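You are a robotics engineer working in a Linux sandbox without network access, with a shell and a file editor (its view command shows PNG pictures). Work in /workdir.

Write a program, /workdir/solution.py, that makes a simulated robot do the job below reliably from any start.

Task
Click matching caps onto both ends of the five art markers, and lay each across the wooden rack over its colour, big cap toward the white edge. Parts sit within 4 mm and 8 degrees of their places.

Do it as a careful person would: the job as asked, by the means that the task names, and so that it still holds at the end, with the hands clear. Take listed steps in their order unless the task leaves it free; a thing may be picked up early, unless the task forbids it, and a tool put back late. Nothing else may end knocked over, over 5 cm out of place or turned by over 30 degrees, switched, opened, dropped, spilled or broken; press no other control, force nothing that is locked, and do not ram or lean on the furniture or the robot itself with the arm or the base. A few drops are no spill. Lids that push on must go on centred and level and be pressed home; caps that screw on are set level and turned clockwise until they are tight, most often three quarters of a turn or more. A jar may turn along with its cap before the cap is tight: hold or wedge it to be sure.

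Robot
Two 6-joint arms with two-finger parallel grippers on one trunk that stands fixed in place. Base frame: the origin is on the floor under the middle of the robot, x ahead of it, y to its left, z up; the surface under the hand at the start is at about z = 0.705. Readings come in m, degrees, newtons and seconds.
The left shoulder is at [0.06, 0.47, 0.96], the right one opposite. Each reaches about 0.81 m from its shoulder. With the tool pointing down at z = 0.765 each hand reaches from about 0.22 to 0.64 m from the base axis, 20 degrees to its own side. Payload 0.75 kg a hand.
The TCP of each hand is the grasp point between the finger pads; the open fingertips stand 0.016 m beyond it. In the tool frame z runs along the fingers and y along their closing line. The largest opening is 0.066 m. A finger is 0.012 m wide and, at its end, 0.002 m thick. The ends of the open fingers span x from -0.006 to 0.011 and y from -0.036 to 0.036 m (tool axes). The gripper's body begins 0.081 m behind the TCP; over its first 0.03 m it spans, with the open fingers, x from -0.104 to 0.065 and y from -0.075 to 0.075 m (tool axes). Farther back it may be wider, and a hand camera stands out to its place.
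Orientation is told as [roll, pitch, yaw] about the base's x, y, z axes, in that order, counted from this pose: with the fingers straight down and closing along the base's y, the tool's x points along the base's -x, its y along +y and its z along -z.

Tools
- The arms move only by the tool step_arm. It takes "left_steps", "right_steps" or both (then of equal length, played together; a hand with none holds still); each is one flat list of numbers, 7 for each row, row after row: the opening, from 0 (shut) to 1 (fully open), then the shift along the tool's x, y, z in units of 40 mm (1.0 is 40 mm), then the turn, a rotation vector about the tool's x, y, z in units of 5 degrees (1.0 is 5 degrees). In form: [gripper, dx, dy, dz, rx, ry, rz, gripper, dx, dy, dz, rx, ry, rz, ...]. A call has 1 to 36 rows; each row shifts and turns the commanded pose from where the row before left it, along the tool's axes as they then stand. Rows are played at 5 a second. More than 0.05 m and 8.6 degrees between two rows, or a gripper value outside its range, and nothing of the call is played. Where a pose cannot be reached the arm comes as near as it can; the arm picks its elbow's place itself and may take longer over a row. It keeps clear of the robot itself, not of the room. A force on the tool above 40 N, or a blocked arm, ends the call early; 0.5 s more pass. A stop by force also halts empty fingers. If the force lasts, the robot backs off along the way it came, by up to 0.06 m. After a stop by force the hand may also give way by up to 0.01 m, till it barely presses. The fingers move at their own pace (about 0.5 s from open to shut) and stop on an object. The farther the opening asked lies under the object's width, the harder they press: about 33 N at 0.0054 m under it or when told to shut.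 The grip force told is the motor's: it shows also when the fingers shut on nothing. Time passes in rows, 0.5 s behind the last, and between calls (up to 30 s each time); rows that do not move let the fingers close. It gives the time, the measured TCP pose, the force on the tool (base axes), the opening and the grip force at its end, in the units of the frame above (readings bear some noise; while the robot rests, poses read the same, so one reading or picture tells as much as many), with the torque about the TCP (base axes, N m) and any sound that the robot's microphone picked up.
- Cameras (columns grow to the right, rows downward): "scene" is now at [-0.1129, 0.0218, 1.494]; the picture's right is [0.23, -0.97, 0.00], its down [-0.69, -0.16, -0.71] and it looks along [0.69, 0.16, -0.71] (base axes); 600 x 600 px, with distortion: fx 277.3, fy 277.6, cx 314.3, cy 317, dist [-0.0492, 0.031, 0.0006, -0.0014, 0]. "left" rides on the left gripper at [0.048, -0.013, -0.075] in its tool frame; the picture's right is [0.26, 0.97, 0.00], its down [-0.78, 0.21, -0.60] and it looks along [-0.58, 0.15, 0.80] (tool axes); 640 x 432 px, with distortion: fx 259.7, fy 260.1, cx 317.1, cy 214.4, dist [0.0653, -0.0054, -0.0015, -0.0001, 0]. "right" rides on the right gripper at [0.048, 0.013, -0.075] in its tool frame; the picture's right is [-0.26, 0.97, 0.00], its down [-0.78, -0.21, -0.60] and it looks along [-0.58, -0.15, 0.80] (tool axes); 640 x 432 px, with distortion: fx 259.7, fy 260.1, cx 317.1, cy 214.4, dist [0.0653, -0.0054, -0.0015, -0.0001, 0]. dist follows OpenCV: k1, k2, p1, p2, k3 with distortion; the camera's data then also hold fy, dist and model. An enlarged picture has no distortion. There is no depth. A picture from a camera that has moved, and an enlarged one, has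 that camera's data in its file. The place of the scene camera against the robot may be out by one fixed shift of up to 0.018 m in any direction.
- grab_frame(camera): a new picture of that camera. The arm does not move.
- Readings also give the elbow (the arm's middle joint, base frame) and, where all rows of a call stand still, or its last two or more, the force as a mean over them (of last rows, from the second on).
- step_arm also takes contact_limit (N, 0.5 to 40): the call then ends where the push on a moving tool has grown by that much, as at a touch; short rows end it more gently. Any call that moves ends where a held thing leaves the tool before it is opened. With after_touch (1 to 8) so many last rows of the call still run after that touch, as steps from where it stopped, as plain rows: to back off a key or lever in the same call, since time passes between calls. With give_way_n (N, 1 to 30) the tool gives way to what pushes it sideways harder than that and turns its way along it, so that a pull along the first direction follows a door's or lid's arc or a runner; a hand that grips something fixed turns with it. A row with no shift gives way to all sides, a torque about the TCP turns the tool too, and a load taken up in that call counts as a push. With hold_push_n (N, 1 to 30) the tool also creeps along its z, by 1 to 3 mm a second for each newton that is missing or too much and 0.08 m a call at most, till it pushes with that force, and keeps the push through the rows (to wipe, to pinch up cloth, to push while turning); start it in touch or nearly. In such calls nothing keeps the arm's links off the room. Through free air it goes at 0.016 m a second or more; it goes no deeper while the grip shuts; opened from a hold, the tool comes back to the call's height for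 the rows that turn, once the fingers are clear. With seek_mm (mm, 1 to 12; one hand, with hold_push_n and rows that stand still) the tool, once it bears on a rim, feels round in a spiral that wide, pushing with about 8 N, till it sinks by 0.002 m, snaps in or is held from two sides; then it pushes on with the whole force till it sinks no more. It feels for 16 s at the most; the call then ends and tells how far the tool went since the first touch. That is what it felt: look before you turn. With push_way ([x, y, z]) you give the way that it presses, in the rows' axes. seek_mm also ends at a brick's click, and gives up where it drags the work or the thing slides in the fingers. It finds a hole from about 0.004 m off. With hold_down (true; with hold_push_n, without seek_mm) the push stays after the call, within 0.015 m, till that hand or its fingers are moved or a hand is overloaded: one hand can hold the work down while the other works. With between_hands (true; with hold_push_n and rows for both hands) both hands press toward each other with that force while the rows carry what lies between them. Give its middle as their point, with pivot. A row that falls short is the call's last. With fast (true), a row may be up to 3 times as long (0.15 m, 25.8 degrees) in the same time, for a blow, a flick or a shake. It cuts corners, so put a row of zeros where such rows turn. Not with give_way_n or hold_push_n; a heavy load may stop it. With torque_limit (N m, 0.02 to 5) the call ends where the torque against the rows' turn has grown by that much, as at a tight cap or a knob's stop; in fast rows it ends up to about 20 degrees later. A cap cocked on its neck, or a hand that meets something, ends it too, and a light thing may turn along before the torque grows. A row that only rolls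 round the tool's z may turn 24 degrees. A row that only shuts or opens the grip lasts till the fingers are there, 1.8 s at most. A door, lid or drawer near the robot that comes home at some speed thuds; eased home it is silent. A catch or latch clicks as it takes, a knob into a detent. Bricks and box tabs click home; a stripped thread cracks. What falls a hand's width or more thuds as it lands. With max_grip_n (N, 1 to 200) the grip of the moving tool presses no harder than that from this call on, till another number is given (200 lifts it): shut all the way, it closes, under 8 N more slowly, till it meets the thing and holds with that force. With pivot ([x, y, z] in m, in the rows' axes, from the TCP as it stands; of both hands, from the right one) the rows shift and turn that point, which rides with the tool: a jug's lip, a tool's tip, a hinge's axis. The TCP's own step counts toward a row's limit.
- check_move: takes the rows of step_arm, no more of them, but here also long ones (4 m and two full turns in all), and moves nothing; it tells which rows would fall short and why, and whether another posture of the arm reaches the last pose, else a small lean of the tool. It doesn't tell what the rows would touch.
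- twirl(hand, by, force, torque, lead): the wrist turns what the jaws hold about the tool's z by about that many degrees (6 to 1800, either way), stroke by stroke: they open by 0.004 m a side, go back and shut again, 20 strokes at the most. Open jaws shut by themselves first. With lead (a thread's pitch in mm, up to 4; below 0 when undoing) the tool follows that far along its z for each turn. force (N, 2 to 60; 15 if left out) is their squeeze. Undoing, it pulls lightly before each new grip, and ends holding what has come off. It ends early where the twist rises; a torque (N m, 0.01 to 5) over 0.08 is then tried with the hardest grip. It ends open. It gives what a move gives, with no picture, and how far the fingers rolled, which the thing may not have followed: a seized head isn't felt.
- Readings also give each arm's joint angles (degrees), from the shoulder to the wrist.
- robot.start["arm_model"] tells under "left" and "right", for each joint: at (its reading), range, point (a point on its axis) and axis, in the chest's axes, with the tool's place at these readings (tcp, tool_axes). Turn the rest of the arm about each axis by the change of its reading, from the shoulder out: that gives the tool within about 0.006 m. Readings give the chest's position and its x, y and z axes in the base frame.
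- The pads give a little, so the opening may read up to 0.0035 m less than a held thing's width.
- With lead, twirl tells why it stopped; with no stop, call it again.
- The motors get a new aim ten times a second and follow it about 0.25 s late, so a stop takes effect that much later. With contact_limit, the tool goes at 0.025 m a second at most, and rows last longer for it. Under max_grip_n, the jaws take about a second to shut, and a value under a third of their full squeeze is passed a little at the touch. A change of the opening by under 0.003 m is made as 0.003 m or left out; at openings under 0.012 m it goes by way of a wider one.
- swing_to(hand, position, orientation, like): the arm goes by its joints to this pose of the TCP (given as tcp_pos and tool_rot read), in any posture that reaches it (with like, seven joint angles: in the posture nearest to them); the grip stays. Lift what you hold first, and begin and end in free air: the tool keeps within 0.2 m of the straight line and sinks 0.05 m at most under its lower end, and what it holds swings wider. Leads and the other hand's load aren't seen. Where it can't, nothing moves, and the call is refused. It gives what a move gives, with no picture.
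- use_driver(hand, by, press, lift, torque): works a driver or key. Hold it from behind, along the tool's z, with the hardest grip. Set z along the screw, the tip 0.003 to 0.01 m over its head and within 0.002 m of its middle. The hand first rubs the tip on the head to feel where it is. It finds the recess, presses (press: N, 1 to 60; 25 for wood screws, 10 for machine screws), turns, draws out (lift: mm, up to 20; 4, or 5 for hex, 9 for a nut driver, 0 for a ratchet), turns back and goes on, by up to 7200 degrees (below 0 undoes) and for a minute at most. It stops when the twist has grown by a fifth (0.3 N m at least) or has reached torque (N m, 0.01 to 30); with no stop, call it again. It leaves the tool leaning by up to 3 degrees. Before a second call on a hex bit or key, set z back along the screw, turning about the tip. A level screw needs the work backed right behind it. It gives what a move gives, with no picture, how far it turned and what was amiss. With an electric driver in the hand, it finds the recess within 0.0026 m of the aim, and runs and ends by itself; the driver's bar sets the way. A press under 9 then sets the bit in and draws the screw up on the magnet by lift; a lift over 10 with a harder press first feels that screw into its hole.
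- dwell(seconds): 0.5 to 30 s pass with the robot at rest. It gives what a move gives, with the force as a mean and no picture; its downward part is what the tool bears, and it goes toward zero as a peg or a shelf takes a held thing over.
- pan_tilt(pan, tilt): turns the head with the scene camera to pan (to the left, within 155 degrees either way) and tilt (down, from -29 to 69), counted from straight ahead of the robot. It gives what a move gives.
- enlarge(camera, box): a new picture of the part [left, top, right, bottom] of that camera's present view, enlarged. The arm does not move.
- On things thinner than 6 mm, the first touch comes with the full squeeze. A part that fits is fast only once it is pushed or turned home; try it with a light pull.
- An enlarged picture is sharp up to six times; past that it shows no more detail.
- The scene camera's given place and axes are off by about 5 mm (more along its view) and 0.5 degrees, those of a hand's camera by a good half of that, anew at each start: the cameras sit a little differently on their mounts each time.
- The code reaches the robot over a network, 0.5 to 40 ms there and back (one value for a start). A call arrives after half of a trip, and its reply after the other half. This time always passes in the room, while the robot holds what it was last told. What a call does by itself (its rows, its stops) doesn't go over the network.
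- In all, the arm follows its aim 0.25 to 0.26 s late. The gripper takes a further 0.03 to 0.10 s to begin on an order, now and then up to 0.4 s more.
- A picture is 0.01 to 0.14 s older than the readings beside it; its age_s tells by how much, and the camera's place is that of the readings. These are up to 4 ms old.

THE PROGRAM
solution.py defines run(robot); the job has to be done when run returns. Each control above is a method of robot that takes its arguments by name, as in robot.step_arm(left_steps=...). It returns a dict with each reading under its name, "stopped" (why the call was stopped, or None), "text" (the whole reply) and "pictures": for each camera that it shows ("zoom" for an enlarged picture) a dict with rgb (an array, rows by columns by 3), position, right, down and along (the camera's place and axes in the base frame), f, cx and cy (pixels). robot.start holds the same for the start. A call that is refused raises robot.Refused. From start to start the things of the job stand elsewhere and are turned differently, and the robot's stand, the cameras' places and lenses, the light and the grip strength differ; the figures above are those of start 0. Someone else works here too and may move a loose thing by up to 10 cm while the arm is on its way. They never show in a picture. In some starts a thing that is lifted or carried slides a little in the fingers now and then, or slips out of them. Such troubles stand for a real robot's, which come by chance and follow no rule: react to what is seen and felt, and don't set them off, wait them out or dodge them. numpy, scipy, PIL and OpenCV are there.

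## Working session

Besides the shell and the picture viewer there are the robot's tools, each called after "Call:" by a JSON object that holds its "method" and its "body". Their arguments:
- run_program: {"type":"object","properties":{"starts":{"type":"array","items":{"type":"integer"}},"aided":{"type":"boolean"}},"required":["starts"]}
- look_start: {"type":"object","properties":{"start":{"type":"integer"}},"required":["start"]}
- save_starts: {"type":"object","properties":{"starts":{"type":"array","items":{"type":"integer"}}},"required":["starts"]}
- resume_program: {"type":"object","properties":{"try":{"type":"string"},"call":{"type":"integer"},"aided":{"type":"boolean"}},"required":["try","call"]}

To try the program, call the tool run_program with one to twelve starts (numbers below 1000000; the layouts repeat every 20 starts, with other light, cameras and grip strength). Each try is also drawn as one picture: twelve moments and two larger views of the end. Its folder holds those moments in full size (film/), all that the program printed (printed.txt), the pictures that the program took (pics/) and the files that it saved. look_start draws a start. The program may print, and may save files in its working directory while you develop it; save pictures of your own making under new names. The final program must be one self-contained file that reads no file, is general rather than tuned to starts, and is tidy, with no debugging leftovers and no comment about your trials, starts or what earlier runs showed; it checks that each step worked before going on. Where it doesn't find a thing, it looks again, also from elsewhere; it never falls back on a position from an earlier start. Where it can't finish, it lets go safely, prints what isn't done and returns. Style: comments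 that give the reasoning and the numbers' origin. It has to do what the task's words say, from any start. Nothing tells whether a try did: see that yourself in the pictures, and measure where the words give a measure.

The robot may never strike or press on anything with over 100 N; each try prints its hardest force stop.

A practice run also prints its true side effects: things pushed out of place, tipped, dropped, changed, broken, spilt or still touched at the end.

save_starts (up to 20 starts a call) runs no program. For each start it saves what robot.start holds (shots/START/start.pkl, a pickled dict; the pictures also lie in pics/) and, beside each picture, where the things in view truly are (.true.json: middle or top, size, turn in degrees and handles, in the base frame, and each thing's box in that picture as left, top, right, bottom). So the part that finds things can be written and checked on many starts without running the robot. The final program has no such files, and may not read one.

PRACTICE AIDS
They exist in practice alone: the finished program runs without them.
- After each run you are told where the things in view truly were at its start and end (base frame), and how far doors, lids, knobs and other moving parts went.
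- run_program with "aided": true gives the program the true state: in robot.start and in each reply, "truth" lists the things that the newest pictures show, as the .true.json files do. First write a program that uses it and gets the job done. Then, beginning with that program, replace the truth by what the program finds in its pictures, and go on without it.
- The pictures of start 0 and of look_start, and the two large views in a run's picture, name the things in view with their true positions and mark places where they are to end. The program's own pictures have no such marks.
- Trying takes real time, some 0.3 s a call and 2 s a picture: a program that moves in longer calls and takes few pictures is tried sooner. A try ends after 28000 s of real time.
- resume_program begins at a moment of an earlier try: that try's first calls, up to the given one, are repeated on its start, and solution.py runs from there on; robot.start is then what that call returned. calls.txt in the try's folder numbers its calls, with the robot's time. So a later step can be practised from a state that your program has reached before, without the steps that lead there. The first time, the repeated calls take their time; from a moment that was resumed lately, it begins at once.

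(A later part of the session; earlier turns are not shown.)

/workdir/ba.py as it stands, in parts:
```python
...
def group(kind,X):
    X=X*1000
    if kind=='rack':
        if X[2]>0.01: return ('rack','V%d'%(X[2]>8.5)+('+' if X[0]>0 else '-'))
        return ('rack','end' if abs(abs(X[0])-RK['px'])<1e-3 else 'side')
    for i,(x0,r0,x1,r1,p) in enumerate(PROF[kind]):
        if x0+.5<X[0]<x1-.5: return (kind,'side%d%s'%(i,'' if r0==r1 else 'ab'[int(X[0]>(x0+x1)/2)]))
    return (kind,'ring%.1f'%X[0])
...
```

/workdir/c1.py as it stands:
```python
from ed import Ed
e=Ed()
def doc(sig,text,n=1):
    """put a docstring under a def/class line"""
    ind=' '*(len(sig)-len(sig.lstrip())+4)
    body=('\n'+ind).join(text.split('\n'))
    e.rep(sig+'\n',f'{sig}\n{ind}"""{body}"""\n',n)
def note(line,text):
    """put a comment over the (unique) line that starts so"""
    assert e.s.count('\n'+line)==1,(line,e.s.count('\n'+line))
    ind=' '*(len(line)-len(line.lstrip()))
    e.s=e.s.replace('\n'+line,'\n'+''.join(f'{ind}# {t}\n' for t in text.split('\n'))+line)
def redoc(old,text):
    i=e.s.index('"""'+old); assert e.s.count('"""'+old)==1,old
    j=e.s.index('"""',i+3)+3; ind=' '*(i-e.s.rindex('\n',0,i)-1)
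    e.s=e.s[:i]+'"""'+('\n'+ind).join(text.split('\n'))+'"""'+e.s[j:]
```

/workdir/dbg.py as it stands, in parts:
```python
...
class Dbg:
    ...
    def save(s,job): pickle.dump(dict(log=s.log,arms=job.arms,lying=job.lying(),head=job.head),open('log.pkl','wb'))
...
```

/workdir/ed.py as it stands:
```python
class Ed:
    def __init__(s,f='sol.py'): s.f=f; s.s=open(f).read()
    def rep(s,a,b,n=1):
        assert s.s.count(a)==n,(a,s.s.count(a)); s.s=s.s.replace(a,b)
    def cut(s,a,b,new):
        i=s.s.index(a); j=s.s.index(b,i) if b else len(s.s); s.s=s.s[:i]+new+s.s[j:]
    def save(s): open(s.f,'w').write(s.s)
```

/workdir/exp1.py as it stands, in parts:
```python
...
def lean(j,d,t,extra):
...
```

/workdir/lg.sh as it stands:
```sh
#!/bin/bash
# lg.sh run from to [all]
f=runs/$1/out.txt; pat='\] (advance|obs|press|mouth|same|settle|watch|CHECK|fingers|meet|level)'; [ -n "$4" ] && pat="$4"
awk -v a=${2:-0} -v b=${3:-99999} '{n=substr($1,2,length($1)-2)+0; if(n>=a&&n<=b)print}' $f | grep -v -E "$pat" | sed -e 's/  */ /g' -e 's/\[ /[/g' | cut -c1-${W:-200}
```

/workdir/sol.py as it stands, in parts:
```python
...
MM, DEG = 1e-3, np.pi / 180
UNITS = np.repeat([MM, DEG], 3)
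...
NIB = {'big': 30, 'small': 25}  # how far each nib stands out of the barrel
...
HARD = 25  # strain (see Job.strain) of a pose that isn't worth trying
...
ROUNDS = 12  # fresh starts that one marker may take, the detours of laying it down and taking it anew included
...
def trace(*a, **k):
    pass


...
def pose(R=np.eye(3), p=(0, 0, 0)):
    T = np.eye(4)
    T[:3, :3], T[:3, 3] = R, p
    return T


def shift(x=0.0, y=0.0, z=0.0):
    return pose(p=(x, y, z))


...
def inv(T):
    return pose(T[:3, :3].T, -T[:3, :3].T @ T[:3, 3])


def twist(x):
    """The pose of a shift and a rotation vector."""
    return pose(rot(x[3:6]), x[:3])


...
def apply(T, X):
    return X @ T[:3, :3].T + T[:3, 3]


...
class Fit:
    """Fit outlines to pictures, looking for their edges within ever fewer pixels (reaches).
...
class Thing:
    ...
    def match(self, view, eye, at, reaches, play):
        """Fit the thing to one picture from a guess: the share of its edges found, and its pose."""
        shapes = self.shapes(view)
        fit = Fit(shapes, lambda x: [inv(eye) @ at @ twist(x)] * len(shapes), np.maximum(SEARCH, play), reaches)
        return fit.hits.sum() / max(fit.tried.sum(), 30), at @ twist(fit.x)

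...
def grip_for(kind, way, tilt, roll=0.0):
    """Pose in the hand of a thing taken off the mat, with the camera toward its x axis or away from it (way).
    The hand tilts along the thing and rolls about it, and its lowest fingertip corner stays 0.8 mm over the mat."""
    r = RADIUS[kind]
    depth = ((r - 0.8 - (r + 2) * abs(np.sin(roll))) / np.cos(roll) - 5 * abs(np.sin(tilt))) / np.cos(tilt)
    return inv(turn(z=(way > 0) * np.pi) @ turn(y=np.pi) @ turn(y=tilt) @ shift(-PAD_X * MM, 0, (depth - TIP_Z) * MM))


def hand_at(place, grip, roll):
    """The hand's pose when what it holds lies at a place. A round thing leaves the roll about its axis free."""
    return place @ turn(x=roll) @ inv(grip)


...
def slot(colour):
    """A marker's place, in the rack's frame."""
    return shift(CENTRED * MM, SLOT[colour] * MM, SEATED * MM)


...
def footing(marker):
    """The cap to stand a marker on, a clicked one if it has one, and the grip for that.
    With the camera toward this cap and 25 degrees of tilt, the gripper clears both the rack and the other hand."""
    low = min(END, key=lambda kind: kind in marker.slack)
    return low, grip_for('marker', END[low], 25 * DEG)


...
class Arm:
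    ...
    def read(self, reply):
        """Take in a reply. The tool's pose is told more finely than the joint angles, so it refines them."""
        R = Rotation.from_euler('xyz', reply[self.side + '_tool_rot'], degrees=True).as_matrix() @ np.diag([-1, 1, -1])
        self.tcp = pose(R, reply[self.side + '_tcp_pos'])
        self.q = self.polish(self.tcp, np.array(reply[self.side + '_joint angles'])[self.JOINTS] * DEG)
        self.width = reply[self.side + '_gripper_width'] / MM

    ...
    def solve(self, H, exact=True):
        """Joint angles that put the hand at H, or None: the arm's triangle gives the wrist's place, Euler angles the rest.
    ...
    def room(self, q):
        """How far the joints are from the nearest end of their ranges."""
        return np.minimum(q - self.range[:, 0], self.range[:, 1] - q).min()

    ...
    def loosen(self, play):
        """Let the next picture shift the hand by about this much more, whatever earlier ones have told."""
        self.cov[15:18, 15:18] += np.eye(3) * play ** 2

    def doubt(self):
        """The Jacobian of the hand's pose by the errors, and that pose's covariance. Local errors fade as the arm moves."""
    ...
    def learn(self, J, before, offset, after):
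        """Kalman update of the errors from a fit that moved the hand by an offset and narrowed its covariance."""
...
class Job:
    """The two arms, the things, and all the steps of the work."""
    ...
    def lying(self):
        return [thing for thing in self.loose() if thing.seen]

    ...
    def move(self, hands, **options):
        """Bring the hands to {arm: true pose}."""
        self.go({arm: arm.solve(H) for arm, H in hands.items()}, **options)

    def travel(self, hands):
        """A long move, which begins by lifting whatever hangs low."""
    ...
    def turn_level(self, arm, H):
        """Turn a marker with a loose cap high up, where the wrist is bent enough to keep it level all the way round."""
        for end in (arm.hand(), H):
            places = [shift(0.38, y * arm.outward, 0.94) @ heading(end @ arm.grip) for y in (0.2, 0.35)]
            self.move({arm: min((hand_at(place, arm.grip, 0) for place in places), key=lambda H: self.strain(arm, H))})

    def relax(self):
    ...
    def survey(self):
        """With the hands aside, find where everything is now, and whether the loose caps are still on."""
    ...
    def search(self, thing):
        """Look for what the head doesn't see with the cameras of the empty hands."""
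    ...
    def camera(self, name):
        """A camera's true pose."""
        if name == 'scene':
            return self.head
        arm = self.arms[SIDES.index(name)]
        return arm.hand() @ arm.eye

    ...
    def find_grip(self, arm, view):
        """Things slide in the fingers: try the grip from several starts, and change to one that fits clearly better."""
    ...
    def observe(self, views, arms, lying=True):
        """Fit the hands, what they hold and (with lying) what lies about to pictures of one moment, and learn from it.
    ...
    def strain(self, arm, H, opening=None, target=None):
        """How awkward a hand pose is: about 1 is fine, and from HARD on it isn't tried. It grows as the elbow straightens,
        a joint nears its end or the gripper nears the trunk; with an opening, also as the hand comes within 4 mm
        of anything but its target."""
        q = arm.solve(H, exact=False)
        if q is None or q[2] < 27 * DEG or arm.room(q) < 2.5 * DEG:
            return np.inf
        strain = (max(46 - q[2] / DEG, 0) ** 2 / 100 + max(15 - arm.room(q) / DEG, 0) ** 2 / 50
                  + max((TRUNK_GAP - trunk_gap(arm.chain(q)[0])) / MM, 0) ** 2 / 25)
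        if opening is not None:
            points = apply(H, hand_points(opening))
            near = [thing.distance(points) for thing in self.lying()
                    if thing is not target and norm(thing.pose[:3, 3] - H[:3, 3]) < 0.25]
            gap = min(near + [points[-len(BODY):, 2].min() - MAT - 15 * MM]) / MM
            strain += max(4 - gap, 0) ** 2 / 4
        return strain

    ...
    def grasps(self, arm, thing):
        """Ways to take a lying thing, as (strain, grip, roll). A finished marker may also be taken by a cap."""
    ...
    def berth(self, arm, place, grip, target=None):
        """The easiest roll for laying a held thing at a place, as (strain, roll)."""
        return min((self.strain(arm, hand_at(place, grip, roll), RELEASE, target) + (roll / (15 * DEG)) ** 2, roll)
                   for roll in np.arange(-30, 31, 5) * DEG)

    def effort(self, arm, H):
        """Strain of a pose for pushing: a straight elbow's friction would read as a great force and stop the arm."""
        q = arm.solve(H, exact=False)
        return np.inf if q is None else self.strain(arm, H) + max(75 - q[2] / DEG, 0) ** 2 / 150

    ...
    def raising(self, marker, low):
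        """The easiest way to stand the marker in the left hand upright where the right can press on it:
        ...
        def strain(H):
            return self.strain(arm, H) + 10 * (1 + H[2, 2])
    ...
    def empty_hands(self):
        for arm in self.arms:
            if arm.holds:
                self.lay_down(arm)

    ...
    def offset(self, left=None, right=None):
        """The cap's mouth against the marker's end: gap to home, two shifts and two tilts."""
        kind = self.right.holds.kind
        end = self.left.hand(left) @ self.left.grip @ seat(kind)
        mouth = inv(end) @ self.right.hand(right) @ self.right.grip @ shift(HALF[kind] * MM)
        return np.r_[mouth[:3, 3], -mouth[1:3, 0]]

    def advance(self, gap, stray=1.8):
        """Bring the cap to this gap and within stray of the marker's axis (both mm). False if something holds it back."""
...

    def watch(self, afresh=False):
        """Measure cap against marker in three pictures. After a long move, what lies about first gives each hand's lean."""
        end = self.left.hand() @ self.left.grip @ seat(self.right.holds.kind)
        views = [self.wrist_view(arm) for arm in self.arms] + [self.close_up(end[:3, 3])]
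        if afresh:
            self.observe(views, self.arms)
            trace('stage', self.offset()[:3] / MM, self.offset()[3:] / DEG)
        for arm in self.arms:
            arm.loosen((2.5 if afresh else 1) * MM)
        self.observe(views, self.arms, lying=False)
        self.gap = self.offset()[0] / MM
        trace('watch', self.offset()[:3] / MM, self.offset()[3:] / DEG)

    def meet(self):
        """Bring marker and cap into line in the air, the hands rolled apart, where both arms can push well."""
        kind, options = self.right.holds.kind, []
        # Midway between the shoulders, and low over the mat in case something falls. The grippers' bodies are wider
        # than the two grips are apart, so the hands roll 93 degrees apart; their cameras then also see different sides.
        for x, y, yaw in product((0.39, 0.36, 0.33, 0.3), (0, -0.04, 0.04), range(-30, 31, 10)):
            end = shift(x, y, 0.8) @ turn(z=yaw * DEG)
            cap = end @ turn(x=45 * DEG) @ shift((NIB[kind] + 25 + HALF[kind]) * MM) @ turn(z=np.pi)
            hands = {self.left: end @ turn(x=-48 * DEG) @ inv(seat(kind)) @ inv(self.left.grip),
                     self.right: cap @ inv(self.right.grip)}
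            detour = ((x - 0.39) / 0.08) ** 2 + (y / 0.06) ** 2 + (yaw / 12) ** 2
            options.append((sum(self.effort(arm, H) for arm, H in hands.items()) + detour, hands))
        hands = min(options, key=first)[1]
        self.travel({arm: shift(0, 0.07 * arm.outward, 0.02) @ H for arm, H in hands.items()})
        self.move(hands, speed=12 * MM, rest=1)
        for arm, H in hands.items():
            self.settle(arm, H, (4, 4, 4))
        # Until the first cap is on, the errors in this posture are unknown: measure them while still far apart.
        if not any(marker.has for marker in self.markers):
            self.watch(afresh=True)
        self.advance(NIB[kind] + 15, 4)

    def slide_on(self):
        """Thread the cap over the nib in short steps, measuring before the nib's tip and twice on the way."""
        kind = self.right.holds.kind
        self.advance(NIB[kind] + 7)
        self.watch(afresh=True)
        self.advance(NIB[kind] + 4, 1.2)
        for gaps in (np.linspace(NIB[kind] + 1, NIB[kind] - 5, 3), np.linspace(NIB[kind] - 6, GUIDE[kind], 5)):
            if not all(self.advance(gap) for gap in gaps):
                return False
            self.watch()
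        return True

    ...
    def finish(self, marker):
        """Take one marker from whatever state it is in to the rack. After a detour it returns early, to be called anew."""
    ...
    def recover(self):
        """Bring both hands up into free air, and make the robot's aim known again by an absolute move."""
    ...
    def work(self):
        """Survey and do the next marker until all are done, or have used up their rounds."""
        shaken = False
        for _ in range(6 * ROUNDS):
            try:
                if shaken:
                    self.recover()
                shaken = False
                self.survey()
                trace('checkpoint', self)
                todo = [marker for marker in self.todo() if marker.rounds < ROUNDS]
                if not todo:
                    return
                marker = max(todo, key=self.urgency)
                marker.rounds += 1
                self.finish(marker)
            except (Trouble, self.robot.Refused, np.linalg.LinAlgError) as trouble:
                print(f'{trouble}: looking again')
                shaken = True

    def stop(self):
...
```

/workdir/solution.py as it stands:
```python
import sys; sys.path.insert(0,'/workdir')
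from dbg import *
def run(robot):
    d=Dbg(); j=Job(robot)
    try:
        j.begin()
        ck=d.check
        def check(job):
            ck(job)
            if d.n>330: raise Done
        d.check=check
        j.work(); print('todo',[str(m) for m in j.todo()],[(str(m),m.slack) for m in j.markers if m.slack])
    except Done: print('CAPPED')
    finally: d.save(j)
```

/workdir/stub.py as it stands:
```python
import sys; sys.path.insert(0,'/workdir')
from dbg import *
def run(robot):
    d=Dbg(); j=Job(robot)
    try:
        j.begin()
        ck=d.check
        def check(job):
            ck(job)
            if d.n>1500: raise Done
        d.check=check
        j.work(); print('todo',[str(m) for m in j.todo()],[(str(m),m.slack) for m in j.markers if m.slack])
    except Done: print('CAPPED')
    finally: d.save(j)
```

```bash
cd /workdir && bash lg.sh 036_start105 173 203 '\] (same|locate)' | cut -c1-200; python3 pc.py 036_start105 m.png 2 1.4 177f 198f 29f 24f
```

```text
[173] plan yellow marker left 1.8 tilt 25 way 1 roll 0
[177] obs left [-3.89 -1.21 -0.07 0.35 -0.32 0.01] hits 176 370
[177] sight yellow marker 0.48 [0.41 -0.04 -0. -0. -0. -0.01]
[177] PRINT the yellow marker is not where it was: looking again
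[189] stances 0.84 0.59
[189] CHECKPOINT
[189] misfit [0.65 inf inf inf inf]
[192] obs left [0.69 -1.87 -0.1 0.36 0.49 0.13] hits 194 272
[194] plan yellow marker left 1.8 tilt 25 way 1 roll 0
[198] obs left [-2.82 -0.36 -0.36 0.22 -0.31 0.19] hits 300 368
[198] sight yellow marker 0.84 [0.27 -0.36 -0.01 -0. 0. 0.51]
75 75
```

View /workdir/m.png

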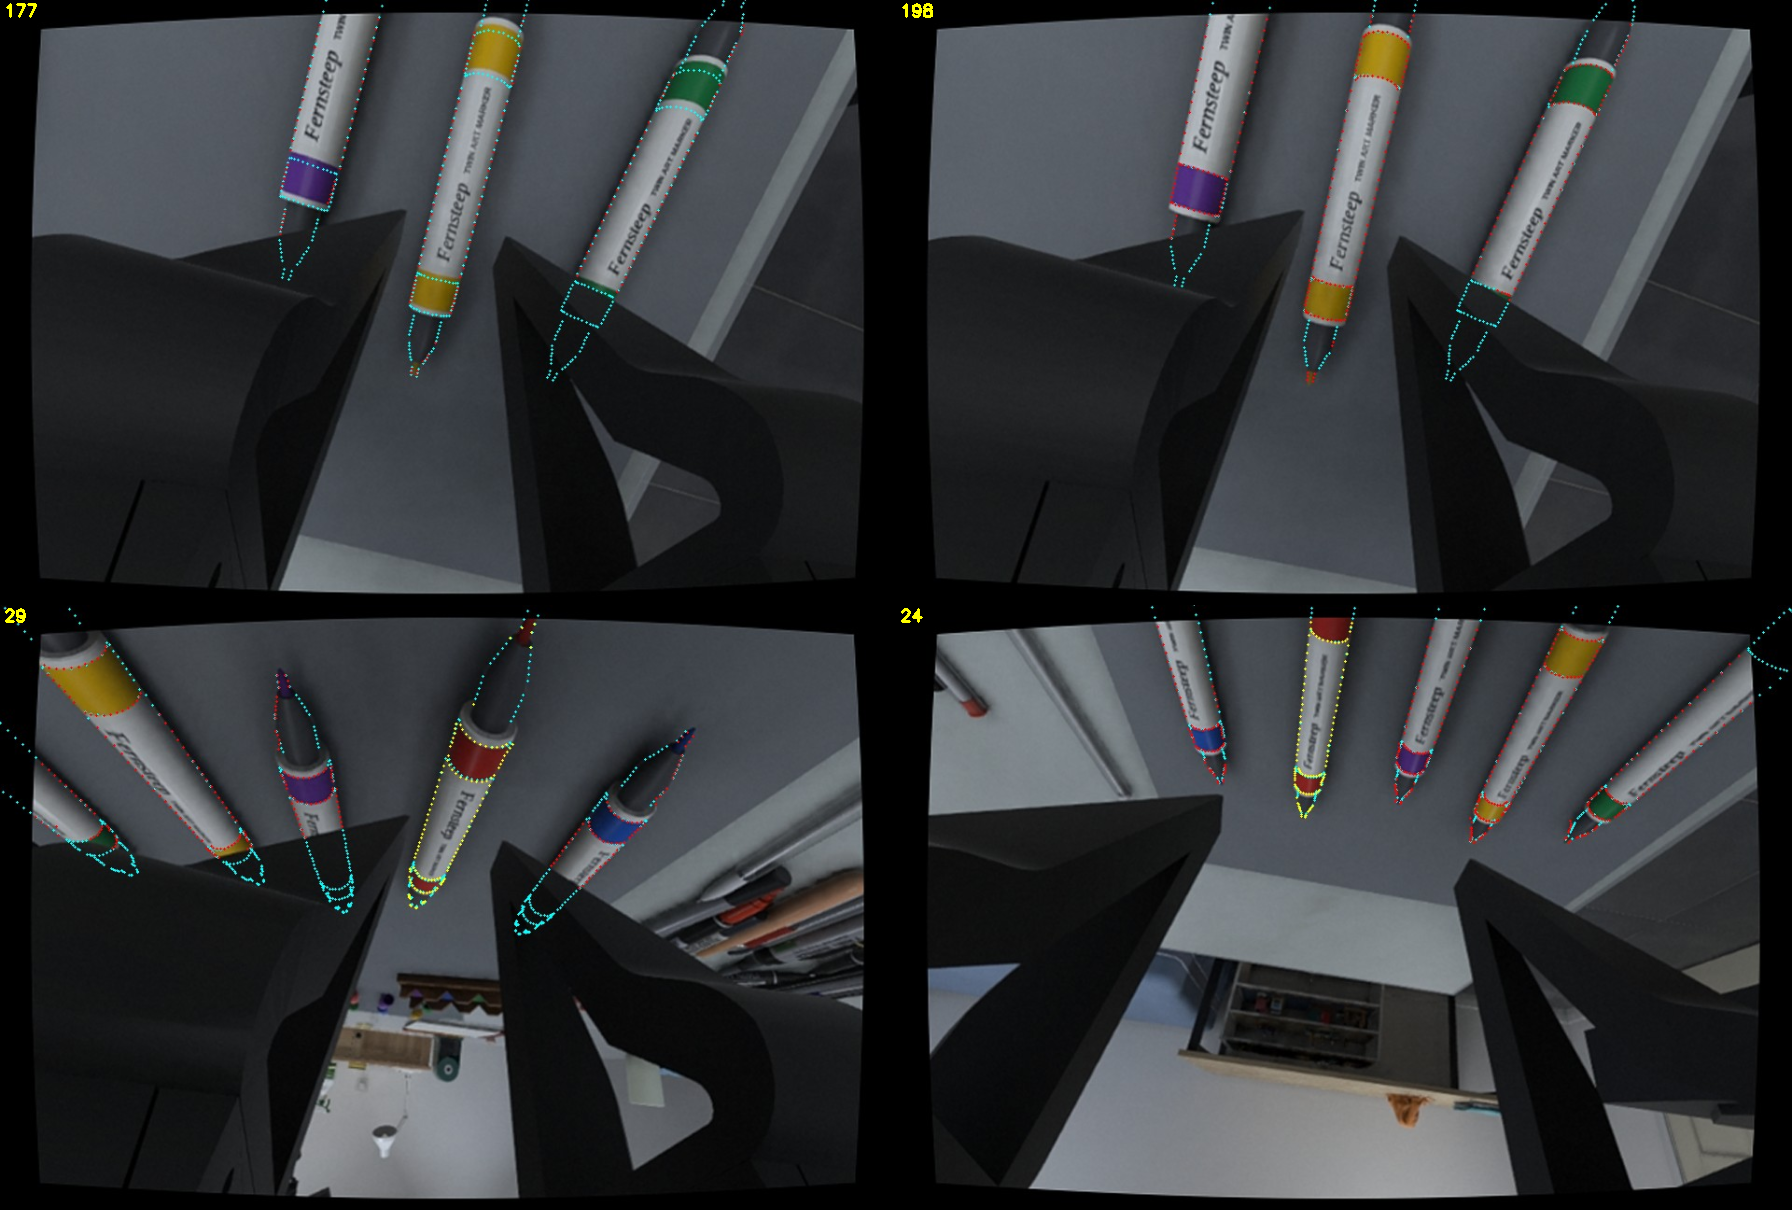

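```bash
cd /workdir && cat > e16.py <<'EOF'
from c1 import *
e.rep('''    def watch(self, afresh=False):
''','''    def cross_fit(self, arm, views, start=(0, 0, 0)):
        """Fit one hand, from this shift (mm) on, by its load in the other cameras and the other's load in its own."""
        other, H = self.other(arm), arm.hand()
        own = [view.camera == arm.side for view in views]
        eyes, load = [inv(self.camera(view.camera)) for view in views], other.hand() @ other.grip

        def place(x):
            hand = H @ twist(x)
            return [inv(hand @ arm.eye) @ load if mine else eye @ hand @ arm.grip for mine, eye in zip(own, eyes)]
        shapes = [(other if mine else arm).holds.shapes(view)[0] for mine, view in zip(own, views)]
        return Fit(shapes, place, np.repeat([12 * MM, DEG], 3), (14, 7, 4), np.r_[start, 0, 0, 0] * MM)

    def in_sight(self, views):
        """The lesser share of the marker's outline that the right camera and the head camera find where it is believed to be.
        A true match has a third or more, a false one a tenth or less."""
        fit = self.cross_fit(self.left, views)
        trace('in_sight', fit.hits, fit.tried, fit.x / UNITS)
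        return min(fit.hits[1:] / np.maximum(fit.tried[1:], 8))

    def find_hand(self, arm, view, views):
        """In a new posture a hand may be farther off than a fit reaches: search 20 mm all round for a clearly better match."""
        self.find_grip(arm, view)
        best = max((self.cross_fit(arm, views, start) for start in product(range(-20, 21, 10), repeat=3)), key=lambda fit: fit.hits.sum())
        trace('find_hand', arm.side, best.hits, self.cross_fit(arm, views).hits, best.x / UNITS)
        if best.hits.sum() > 1.15 * self.cross_fit(arm, views).hits.sum() + 5:
            arm.loosen(5 * MM)
            J, cov = arm.doubt()
            arm.learn(J, cov, best.x, cov)

    def watch(self, afresh=False):
''')
e.rep('''        if afresh:
            self.observe(views, self.arms)
''','''        if afresh:
            if self.in_sight(views) < 0.3:
                for arm, view in zip(self.arms, views):
                    self.find_hand(arm, view, views)
            self.observe(views, self.arms)
''')
e.rep('''        trace('watch', self.offset()[:3] / MM, self.offset()[3:] / DEG)
''','''        trace('watch', self.offset()[:3] / MM, self.offset()[3:] / DEG)
        return self.in_sight(views) > 0.12
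''')
e.save()
EOF
cp sol.py old/sol_c4.py; python3 e16.py && time python3 r105.py 2>&1 | cut -c1-330 | tail -n +22
```

```text
[59] obs right [ 0.44 -0.38 -0.03 -0.04 -0.08  0.06]  <big red cap> [-0.36 -0.02  0.39  1.26  0.01] r55/66 hits 371 470
before [49.23  0.09 -1.76]
[68] in_sight [0 0 4] [  0  25 188] [ 7.81  1.95  3.22  0.19  0.09 -0.32]
[68] find_hand left [  0  17 128] [0 0 4] [-4.13 14.84  5.25  0.06  0.38 -0.12]
[68] find_hand right [ 0 16 35] [ 0 15 35] [-0.15  0.37  1.24 -0.22  0.32 -0.74]
[68] obs left [ 0.07  0.59 -0.48 -1.65 -0.17 -0.56]  right [0.92 1.07 0.39 0.34 0.55 0.3 ]  <red marker> [-0.16  0.05 -0.74  0.66  0.17] l91/160 r15/17 s114/188 <big red cap> [ 0.08  0.21 -0.2  -1.02 -0.1 ] r43/61 s32/75 hits 1493 2460
[68] stage [49.73 16.43  4.21] [-0.31 -1.73]
[68] obs left [ 0.04 -0.02  0.09  0.01 -0.01 -0.04]  right [-0.49 -0.13  0.71 -0.01  0.02 -0.01]  <red marker> [ 0.01 -0.01 -0.02  0.01  0.03] l93/160 r15/16 s114/188 <big red cap> [ 0.06 -0.03 -0.24  0.91 -0.37] r44/62 s35/75 hits 301 501
[68] watch [50.05 16.61  3.97] [ 0.56 -1.3 ]
[68] in_sight [  0  15 126] [  0  16 188] [-0.03  0.08 -0.12  0.06 -0.08 -0.1 ]
before [36.59 13.53 10.77]
[73] in_sight [  0  34 112] [  0  35 188] [-0.12  0.03 -0.25  0.16 -0.28 -0.28]
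[73] obs left [ 0.09 -0.39  0.36 -0.11 -0.07 -0.05]  right [ 0.68  0.05 -0.58 -0.01  0.02 -0.01]  <red marker> [-0.01  0.02  0.    0.02 -0.02] l89/160 r27/36 s105/188 <big red cap> [-0.22 -0.17  0.61 -1.64 -0.39] r44/61 s33/75 hits 1525 2504
[73] stage [35.88 13.66 10.94] [-2.23  1.94]
[73] obs left [ 0.11 -0.81  0.99  0.03 -0.01 -0.1 ]  right [-1.39 -1.2   1.27  0.01  0.    0.01]  <red marker> [ 0.01  0.01  0.03 -0.07  0.  ] l88/160 r35/36 s106/188 <big red cap> [ 0.03  0.   -0.14  0.41 -0.11] r42/61 s35/75 hits 306 520
[73] watch [36.6  13.88 10.77] [-1.92  2.16]
[73] in_sight [  0  35 113] [  0  36 188] [-0.06  0.14 -0.23  0.13 -0.19 -0.23]
before [22.16  9.18 15.06]
[82] obs left [-0.11  0.03  0.03  0.   -0.01 -0.01]  right [ 0.26  0.28 -0.23  0.    0.   -0.04]  <red marker> [ 0.02 -0.01 -0.08  0.06  0.07] l88/160 r58/64 s95/188 <big red cap> [ 0.01  0.24 -0.09 -0.13  0.54] r44/58 s28/75 hits 313 545
[82] watch [22.01  8.92 15.65] [-0.69  1.41]
[82] in_sight [  0  62 101] [  0  64 188] [ 0.03  0.06 -0.06  0.06 -0.12 -0.1 ]
before [33.67 10.86 15.4 ]
[103] in_sight [ 0 38 95] [  0  38 188] [-0.28  0.66 -0.6   0.09 -0.26 -0.15]
[103] obs left [-0.19  0.72 -0.81 -0.11  0.05 -0.03]  right [ 1.09  0.81 -1.18 -0.04  0.02  0.03]  <red marker> [-0.04  0.03  0.09 -0.1   0.06] l87/160 r30/41 s92/188 <big red cap> [ 0.04 -0.1   0.12 -0.9  -0.22] r45/63 s32/75 hits 1565 2571
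[103] stage [33.14 10.8  15.53] [-1.66  2.24]
[103] obs left [-0.01 -0.46  0.69  0.02 -0.01 -0.08]  right [-1.32 -1.06  1.17  0.   -0.    0.01]  <red marker> [ 0.06 -0.02 -0.03 -0.08 -0.  ] l87/160 r38/38 s89/188 <big red cap> [ 0.01 -0.02 -0.13  0.66 -0.1 ] r44/62 s32/75 hits 290 523
[103] watch [34.02 11.22 15.2 ] [-1.09  2.47]
[103] in_sight [ 0 38 94] [  0  38 188] [-0.02  0.1  -0.14  0.08 -0.12 -0.14]
real	0m10.469s
user	0m12.748s
sys	0m0.149s
```

```bash
cd /workdir && cat > st2.py <<'EOF'
import glob,re,numpy as np,collections
np.set_printoptions(precision=1,suppress=True,linewidth=200)
rows=[]
for f in sorted(glob.glob('runs/0[23]*/out.txt')):
    run=f.split('/')[1]
    if run<'026' or run.startswith('034'): continue
    L=open(f).read().splitlines(); last=None; k=0
    for i,l in enumerate(L):
        m=re.match(r'\[\d+\] advance [\d.]+ \[([^\]]*)\]',l)
        if m: last=np.array(m.group(1).split(),float)
        if 'settle right' in l: last=None
        if 'clicked' in l: k+=1
        if re.match(r'\[\d+\] stage',l):
            w=np.array(re.search(r'watch \[([^\]]*)\]',L[i+2]).group(1).split(),float)
            rows.append((last is None,k,(w-(last if last is not None else [w[0],0,0])),run,l[:6]))
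for far in (True,False):
    for ks in ([0],[1],[2,3],range(4,30)):
        v=[r for r in rows if r[0]==far and r[1] in ks]
        if v: D=np.array([r[2] for r in v]); print('far' if far else 'mid',ks,len(v),'along',np.percentile(D[:,0],[0,10,50,90,100]),'lat',np.percentile(np.hypot(D[:,1],D[:,2]),[50,90,100]))
EOF
python3 st2.py
```

```text
far [0] 16 along [0. 0. 0. 0. 0.] lat [3.1 7.3 8.3]
mid [0] 19 along [-1.5 -0.5  0.2  0.7  1.7] lat [0.6 1.3 1.8]
mid [1] 18 along [-2.1 -1.6  0.8  2.8  3.2] lat [2.6 6.5 7.1]
mid [2, 3] 34 along [-1.1  0.1  1.   1.6  2.2] lat [2.3 3.7 5.6]
mid range(4, 30) 91 along [-2.6 -0.4  0.6  1.5  2.3] lat [2.1 3.8 6.2]
```

```bash
cd /workdir && cat > e17.py <<'EOF'
from c1 import *
e.rep('''        best = max((self.cross_fit(arm, views, start) for start in product(range(-20, 21, 10), repeat=3)), key=lambda fit: fit.hits.sum())
''','''        fits = [self.cross_fit(arm, views, start) for start in product(range(-20, 21, 10), repeat=3)]
        best = max(fits, key=lambda fit: fit.hits.sum())
''')
redoc("Measure cap against marker in three pictures.","Measure cap against marker in three pictures, and tell whether they bear the result out.\nAfter a long move (afresh), the hands are first searched for, and what lies about gives each one's lean.")
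e.rep('''        self.watch(afresh=True)
        self.advance(NIB[kind] + 4, 1.2)
''','''        if not self.watch(afresh=True):
            return False
        self.advance(NIB[kind] + 4, 1.2)
''')
e.rep('''            if not all(self.advance(gap) for gap in gaps):
                return False
            self.watch()
''','''            if not (all(self.advance(gap) for gap in gaps) and self.watch()):
                return False
''')
e.rep('''        kind, options = self.right.holds.kind, []
''','''        kind, options = self.right.holds.kind, []
        apart = {arm: shift(0, 0.07 * arm.outward, 0.02) for arm in self.arms}
''')
e.rep('''            options.append((sum(self.effort(arm, H) for arm, H in hands.items()) + detour, hands))
''','''            efforts = [max(self.effort(arm, H), self.strain(arm, apart[arm] @ H)) for arm, H in hands.items()]
            options.append((sum(efforts) + detour, hands))
''')
e.rep("self.travel({arm: shift(0, 0.07 * arm.outward, 0.02) @ H for arm, H in hands.items()})","self.travel({arm: apart[arm] @ H for arm, H in hands.items()})")
e.rep('''        if opening is not None:
            points = apply(H''','''        if opening is not None:
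            above = arm.solve(shift(z=0.07) @ H, exact=False)
            if above is None or arm.room(above) < 2 * DEG:
                return np.inf
            points = apply(H''')
redoc("How awkward a hand pose is:","How awkward a hand pose is: about 1 is fine, and from HARD on it isn't tried. It grows as the elbow straightens,\n"
      "a joint nears its end or the gripper nears the trunk. With an opening it is a pose down among the things: then the\n"
      "way up from it must be in reach too, and the hand should keep 4 mm from all but its target.")
e.rep('''            self.move({arm: min((hand_at(place, arm.grip, 0) for place in places), key=lambda H: self.strain(arm, H))})
''','''            high = min((hand_at(place, arm.grip, 0) for place in places), key=lambda H: self.strain(arm, H))
            if self.strain(arm, high) < np.inf:
                self.move({arm: high})
''')
e.rep('''        shaken = False
        for _ in range(6 * ROUNDS):
            try:
                if shaken:
                    self.recover()
                shaken = False
                self.survey()
''','''        troubles = 0
        for _ in range(6 * ROUNDS):
            try:
                if troubles:
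                    self.recover()
                self.survey()
                # What has gone wrong twice running would likely do so again with the same grips.
                if troubles % 3 == 2:
                    self.empty_hands()
''')
e.rep('''                self.finish(marker)
''','''                self.finish(marker)
                troubles = 0
''')
e.rep('''                shaken = True
''','''                troubles += 1
''')
e.save()
EOF
python3 e17.py; grep -n "def work" -A28 sol.py
cat > cmp.py <<'EOF'
import importlib.util,sys,glob,pickle,numpy as np
from dbg import *
sp=importlib.util.spec_from_file_location('old','old/sol_c4.py'); old=importlib.util.module_from_spec(sp); sp.loader.exec_module(old)
new=Job.strain
for f in sorted(glob.glob('runs/02[89]*/ck9.pkl')+glob.glob('runs/03[346]*/ck9.pkl')):
    j=pickle.load(open(f,'rb')); out=[]
    for st in (old.Job.strain,new):
        Job.strain=st; o=[]
        for t in j.lying():
            if t.kind=='marker':
                o.append(j.grasps(j.left,t)[0][0])
                o.append(min(j.berth(a,j.rack.pose@slot(t.colour),g,t)[0] for a in j.arms for g in [grip_for('marker',w,k*DEG) for w in(1,-1) for k in(-30,-15,0,15,30)]))
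            elif t.kind!='rack': o.append(j.grasps(j.right,t)[0][0])
        m=j.markers[0]; m.has={'big','small'}; m.slack={'big'}; low,j.left.grip=footing(m); j.left.holds=m
        sol.trace=lambda k,*a: o.append(a[1]) if k=='raising' else None
        try: j.raising(m,low)
        except Trouble: pass
        j.left.holds=None; m.has=set(); m.slack=set(); out.append(np.array(o))
    print(f,np.abs(out[1]-out[0]).max(),out[0][-1],out[1][-1],out[1][:-1].max())
EOF
time python3 cmp.py
```

```text
1757:    def work(self):
1758-        """Survey and do the next marker until all are done, or have used up their rounds."""
1759-        troubles = 0
1760-        for _ in range(6 * ROUNDS):
1761-            try:
1762-                if troubles:
1763-                    self.recover()
1764-                self.survey()
1765-                # What has gone wrong twice running would likely do so again with the same grips.
1766-                if troubles % 3 == 2:
1767-                    self.empty_hands()
1768-                trace('checkpoint', self)
1769-                todo = [marker for marker in self.todo() if marker.rounds < ROUNDS]
1770-                if not todo:
1771-                    return
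1772-                marker = max(todo, key=self.urgency)
1773-                marker.rounds += 1
1774-                self.finish(marker)
1775-                troubles = 0
1776-            except (Trouble, self.robot.Refused, np.linalg.LinAlgError) as trouble:
1777-                print(f'{trouble}: looking again')
1778-                troubles += 1
1779-
1780-    def stop(self):
1781-        """Lay down whatever is still held, and take the hands clear."""
1782-        for _ in range(3):
1783-            with suppress(Trouble, self.robot.Refused):
1784-                if self.left.holds or self.right.holds:
1785-                    self.recover()
runs/028_start0/ck9.pkl 0.0 1.0 1.0 0.9390741522859822
runs/028_start1/ck9.pkl 0.0 1.0 1.0 2.344744921036882
runs/028_start17/ck9.pkl 0.0 1.0 1.0 7.137933220255778
runs/028_start2/ck9.pkl 0.0 1.1 1.1 2.7428404989858657
runs/028_start4/ck9.pkl 0.0 1.0 1.0 3.3612129979753966
runs/028_start9/ck9.pkl 0.0 1.0 1.0 9.664492892244372
runs/029_start0/ck9.pkl 0.0 1.0 1.0 0.9539281504528915
runs/029_start1/ck9.pkl 0.0 1.0 1.0 2.3424116633744707
runs/029_start17/ck9.pkl 0.0 1.1 1.1 7.2876996900281075
runs/029_start6/ck9.pkl 0.0 1.0 1.0 2.946789073873755
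runs/029_start7/ck9.pkl 0.0 1.1 1.1 1.0478535320294455
runs/029_start8/ck9.pkl 0.0 1.0 1.0 0.3297673880861794
runs/033_start14/ck9.pkl 0.0 1.0 1.0 0.5417247155001079
runs/033_start16/ck9.pkl 0.0 1.0 1.0 0.4196534248538528
runs/033_start19/ck9.pkl 0.0 1.0 1.0 0.7579781631154688
runs/034_start23/ck9.pkl 0.0 1.4 1.4 3.856017916875281
runs/034_start31/ck9.pkl 0.0 1.0 1.0 1.691096690560884
runs/034_start38/ck9.pkl 0.0 1.0 1.0 1.603335150706897
runs/036_start105/ck9.pkl 0.0 1.0 1.0 1.7717145590078793
real	5m58.430s
user	5m57.011s
sys	0m0.095s
```

```bash
cd /workdir && cp stub.py solution.py && cp sol.py old/sol_e17.py && cat ev.py
```

```text
# placement errors and rack moves from the logged truth
import sys,glob,re
from dbg import *
def errs(tr):
    r=tr['wooden marker rack']; R=pose(rot([0,0,r['yaw']*DEG]),r['centre'])@shift(-.007); out={}
    for c in HUE:
        b,s=tr.get(f'big {c} art marker cap'),tr.get(f'small {c} art marker cap')
        if not(b and s): continue
        b,s=(apply(inv(R),np.array(t['centre']))/MM for t in (b,s)); L=norm(b-s); m=s+(b-s)*60/123.2
        out[c]=(m[0],m[1]-SLOT[c],m[2],np.arctan2((b-s)[1],(b-s)[0])/DEG,L)
    return R,out
if __name__=='__main__':
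  for f in sorted(glob.glob(f'runs/{sys.argv[1]}*/log.pkl')):
    log=pickle.load(open(f,'rb'))['log']; tr={}; T={}
    for e in log:
        if e['kind']=='pic' and e['truth']: tr={**tr,**{t['name']:t for t in e['truth']}}; T[e['n']]=tr
    txt=open(f.replace('log.pkl','out.txt')).read(); cks=[int(x) for x in re.findall(r'\[(\d+)\] CHECKPOINT',txt)]; print(f.split('/')[1])
    for m in re.finditer(r'\[(\d+)\] shelve (\w+) ([\d.]+) ([-\d.]+)',txt):
        n=int(m[1]); nx=min([k for k in cks if k>n],default=None)
        if nx is None or 'looking again' in ''.join(l for l in txt.split('\n') if l[:1]=='[' and l[1].isdigit() and n<=int(l[1:l.index(']')])<nx): continue
        a=T[min(k for k in T if k>n)]; b=T[max(k for k in T if k<=nx)]; (Ra,ea),(Rb,eb)=errs(a),errs(b)
        e=[e for e in log if e['kind']=='pic' and e['n']>n][0]; g=e['grip'][m[2]]
        new=[c for c in eb if abs(eb[c][2]-12)<4 and not(c in ea and abs(ea[c][2]-12)<4)]
        print(f'  {n} {m[2][0]} strain {float(m[3]):.1f} roll {float(m[4]):.0f} tilt {np.arcsin(g[2,0])/DEG:.0f} gx {g[0,3]/MM:.0f} rack',(between(Ra,Rb)/UNITS)[[0,1,5]].round(0),[(c,np.round(eb[c],1).tolist()) for c in new])
    print('  end',{c:np.round(v,1)[[0,1,3]].tolist() for c,v in errs(tr)[1].items()})
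```

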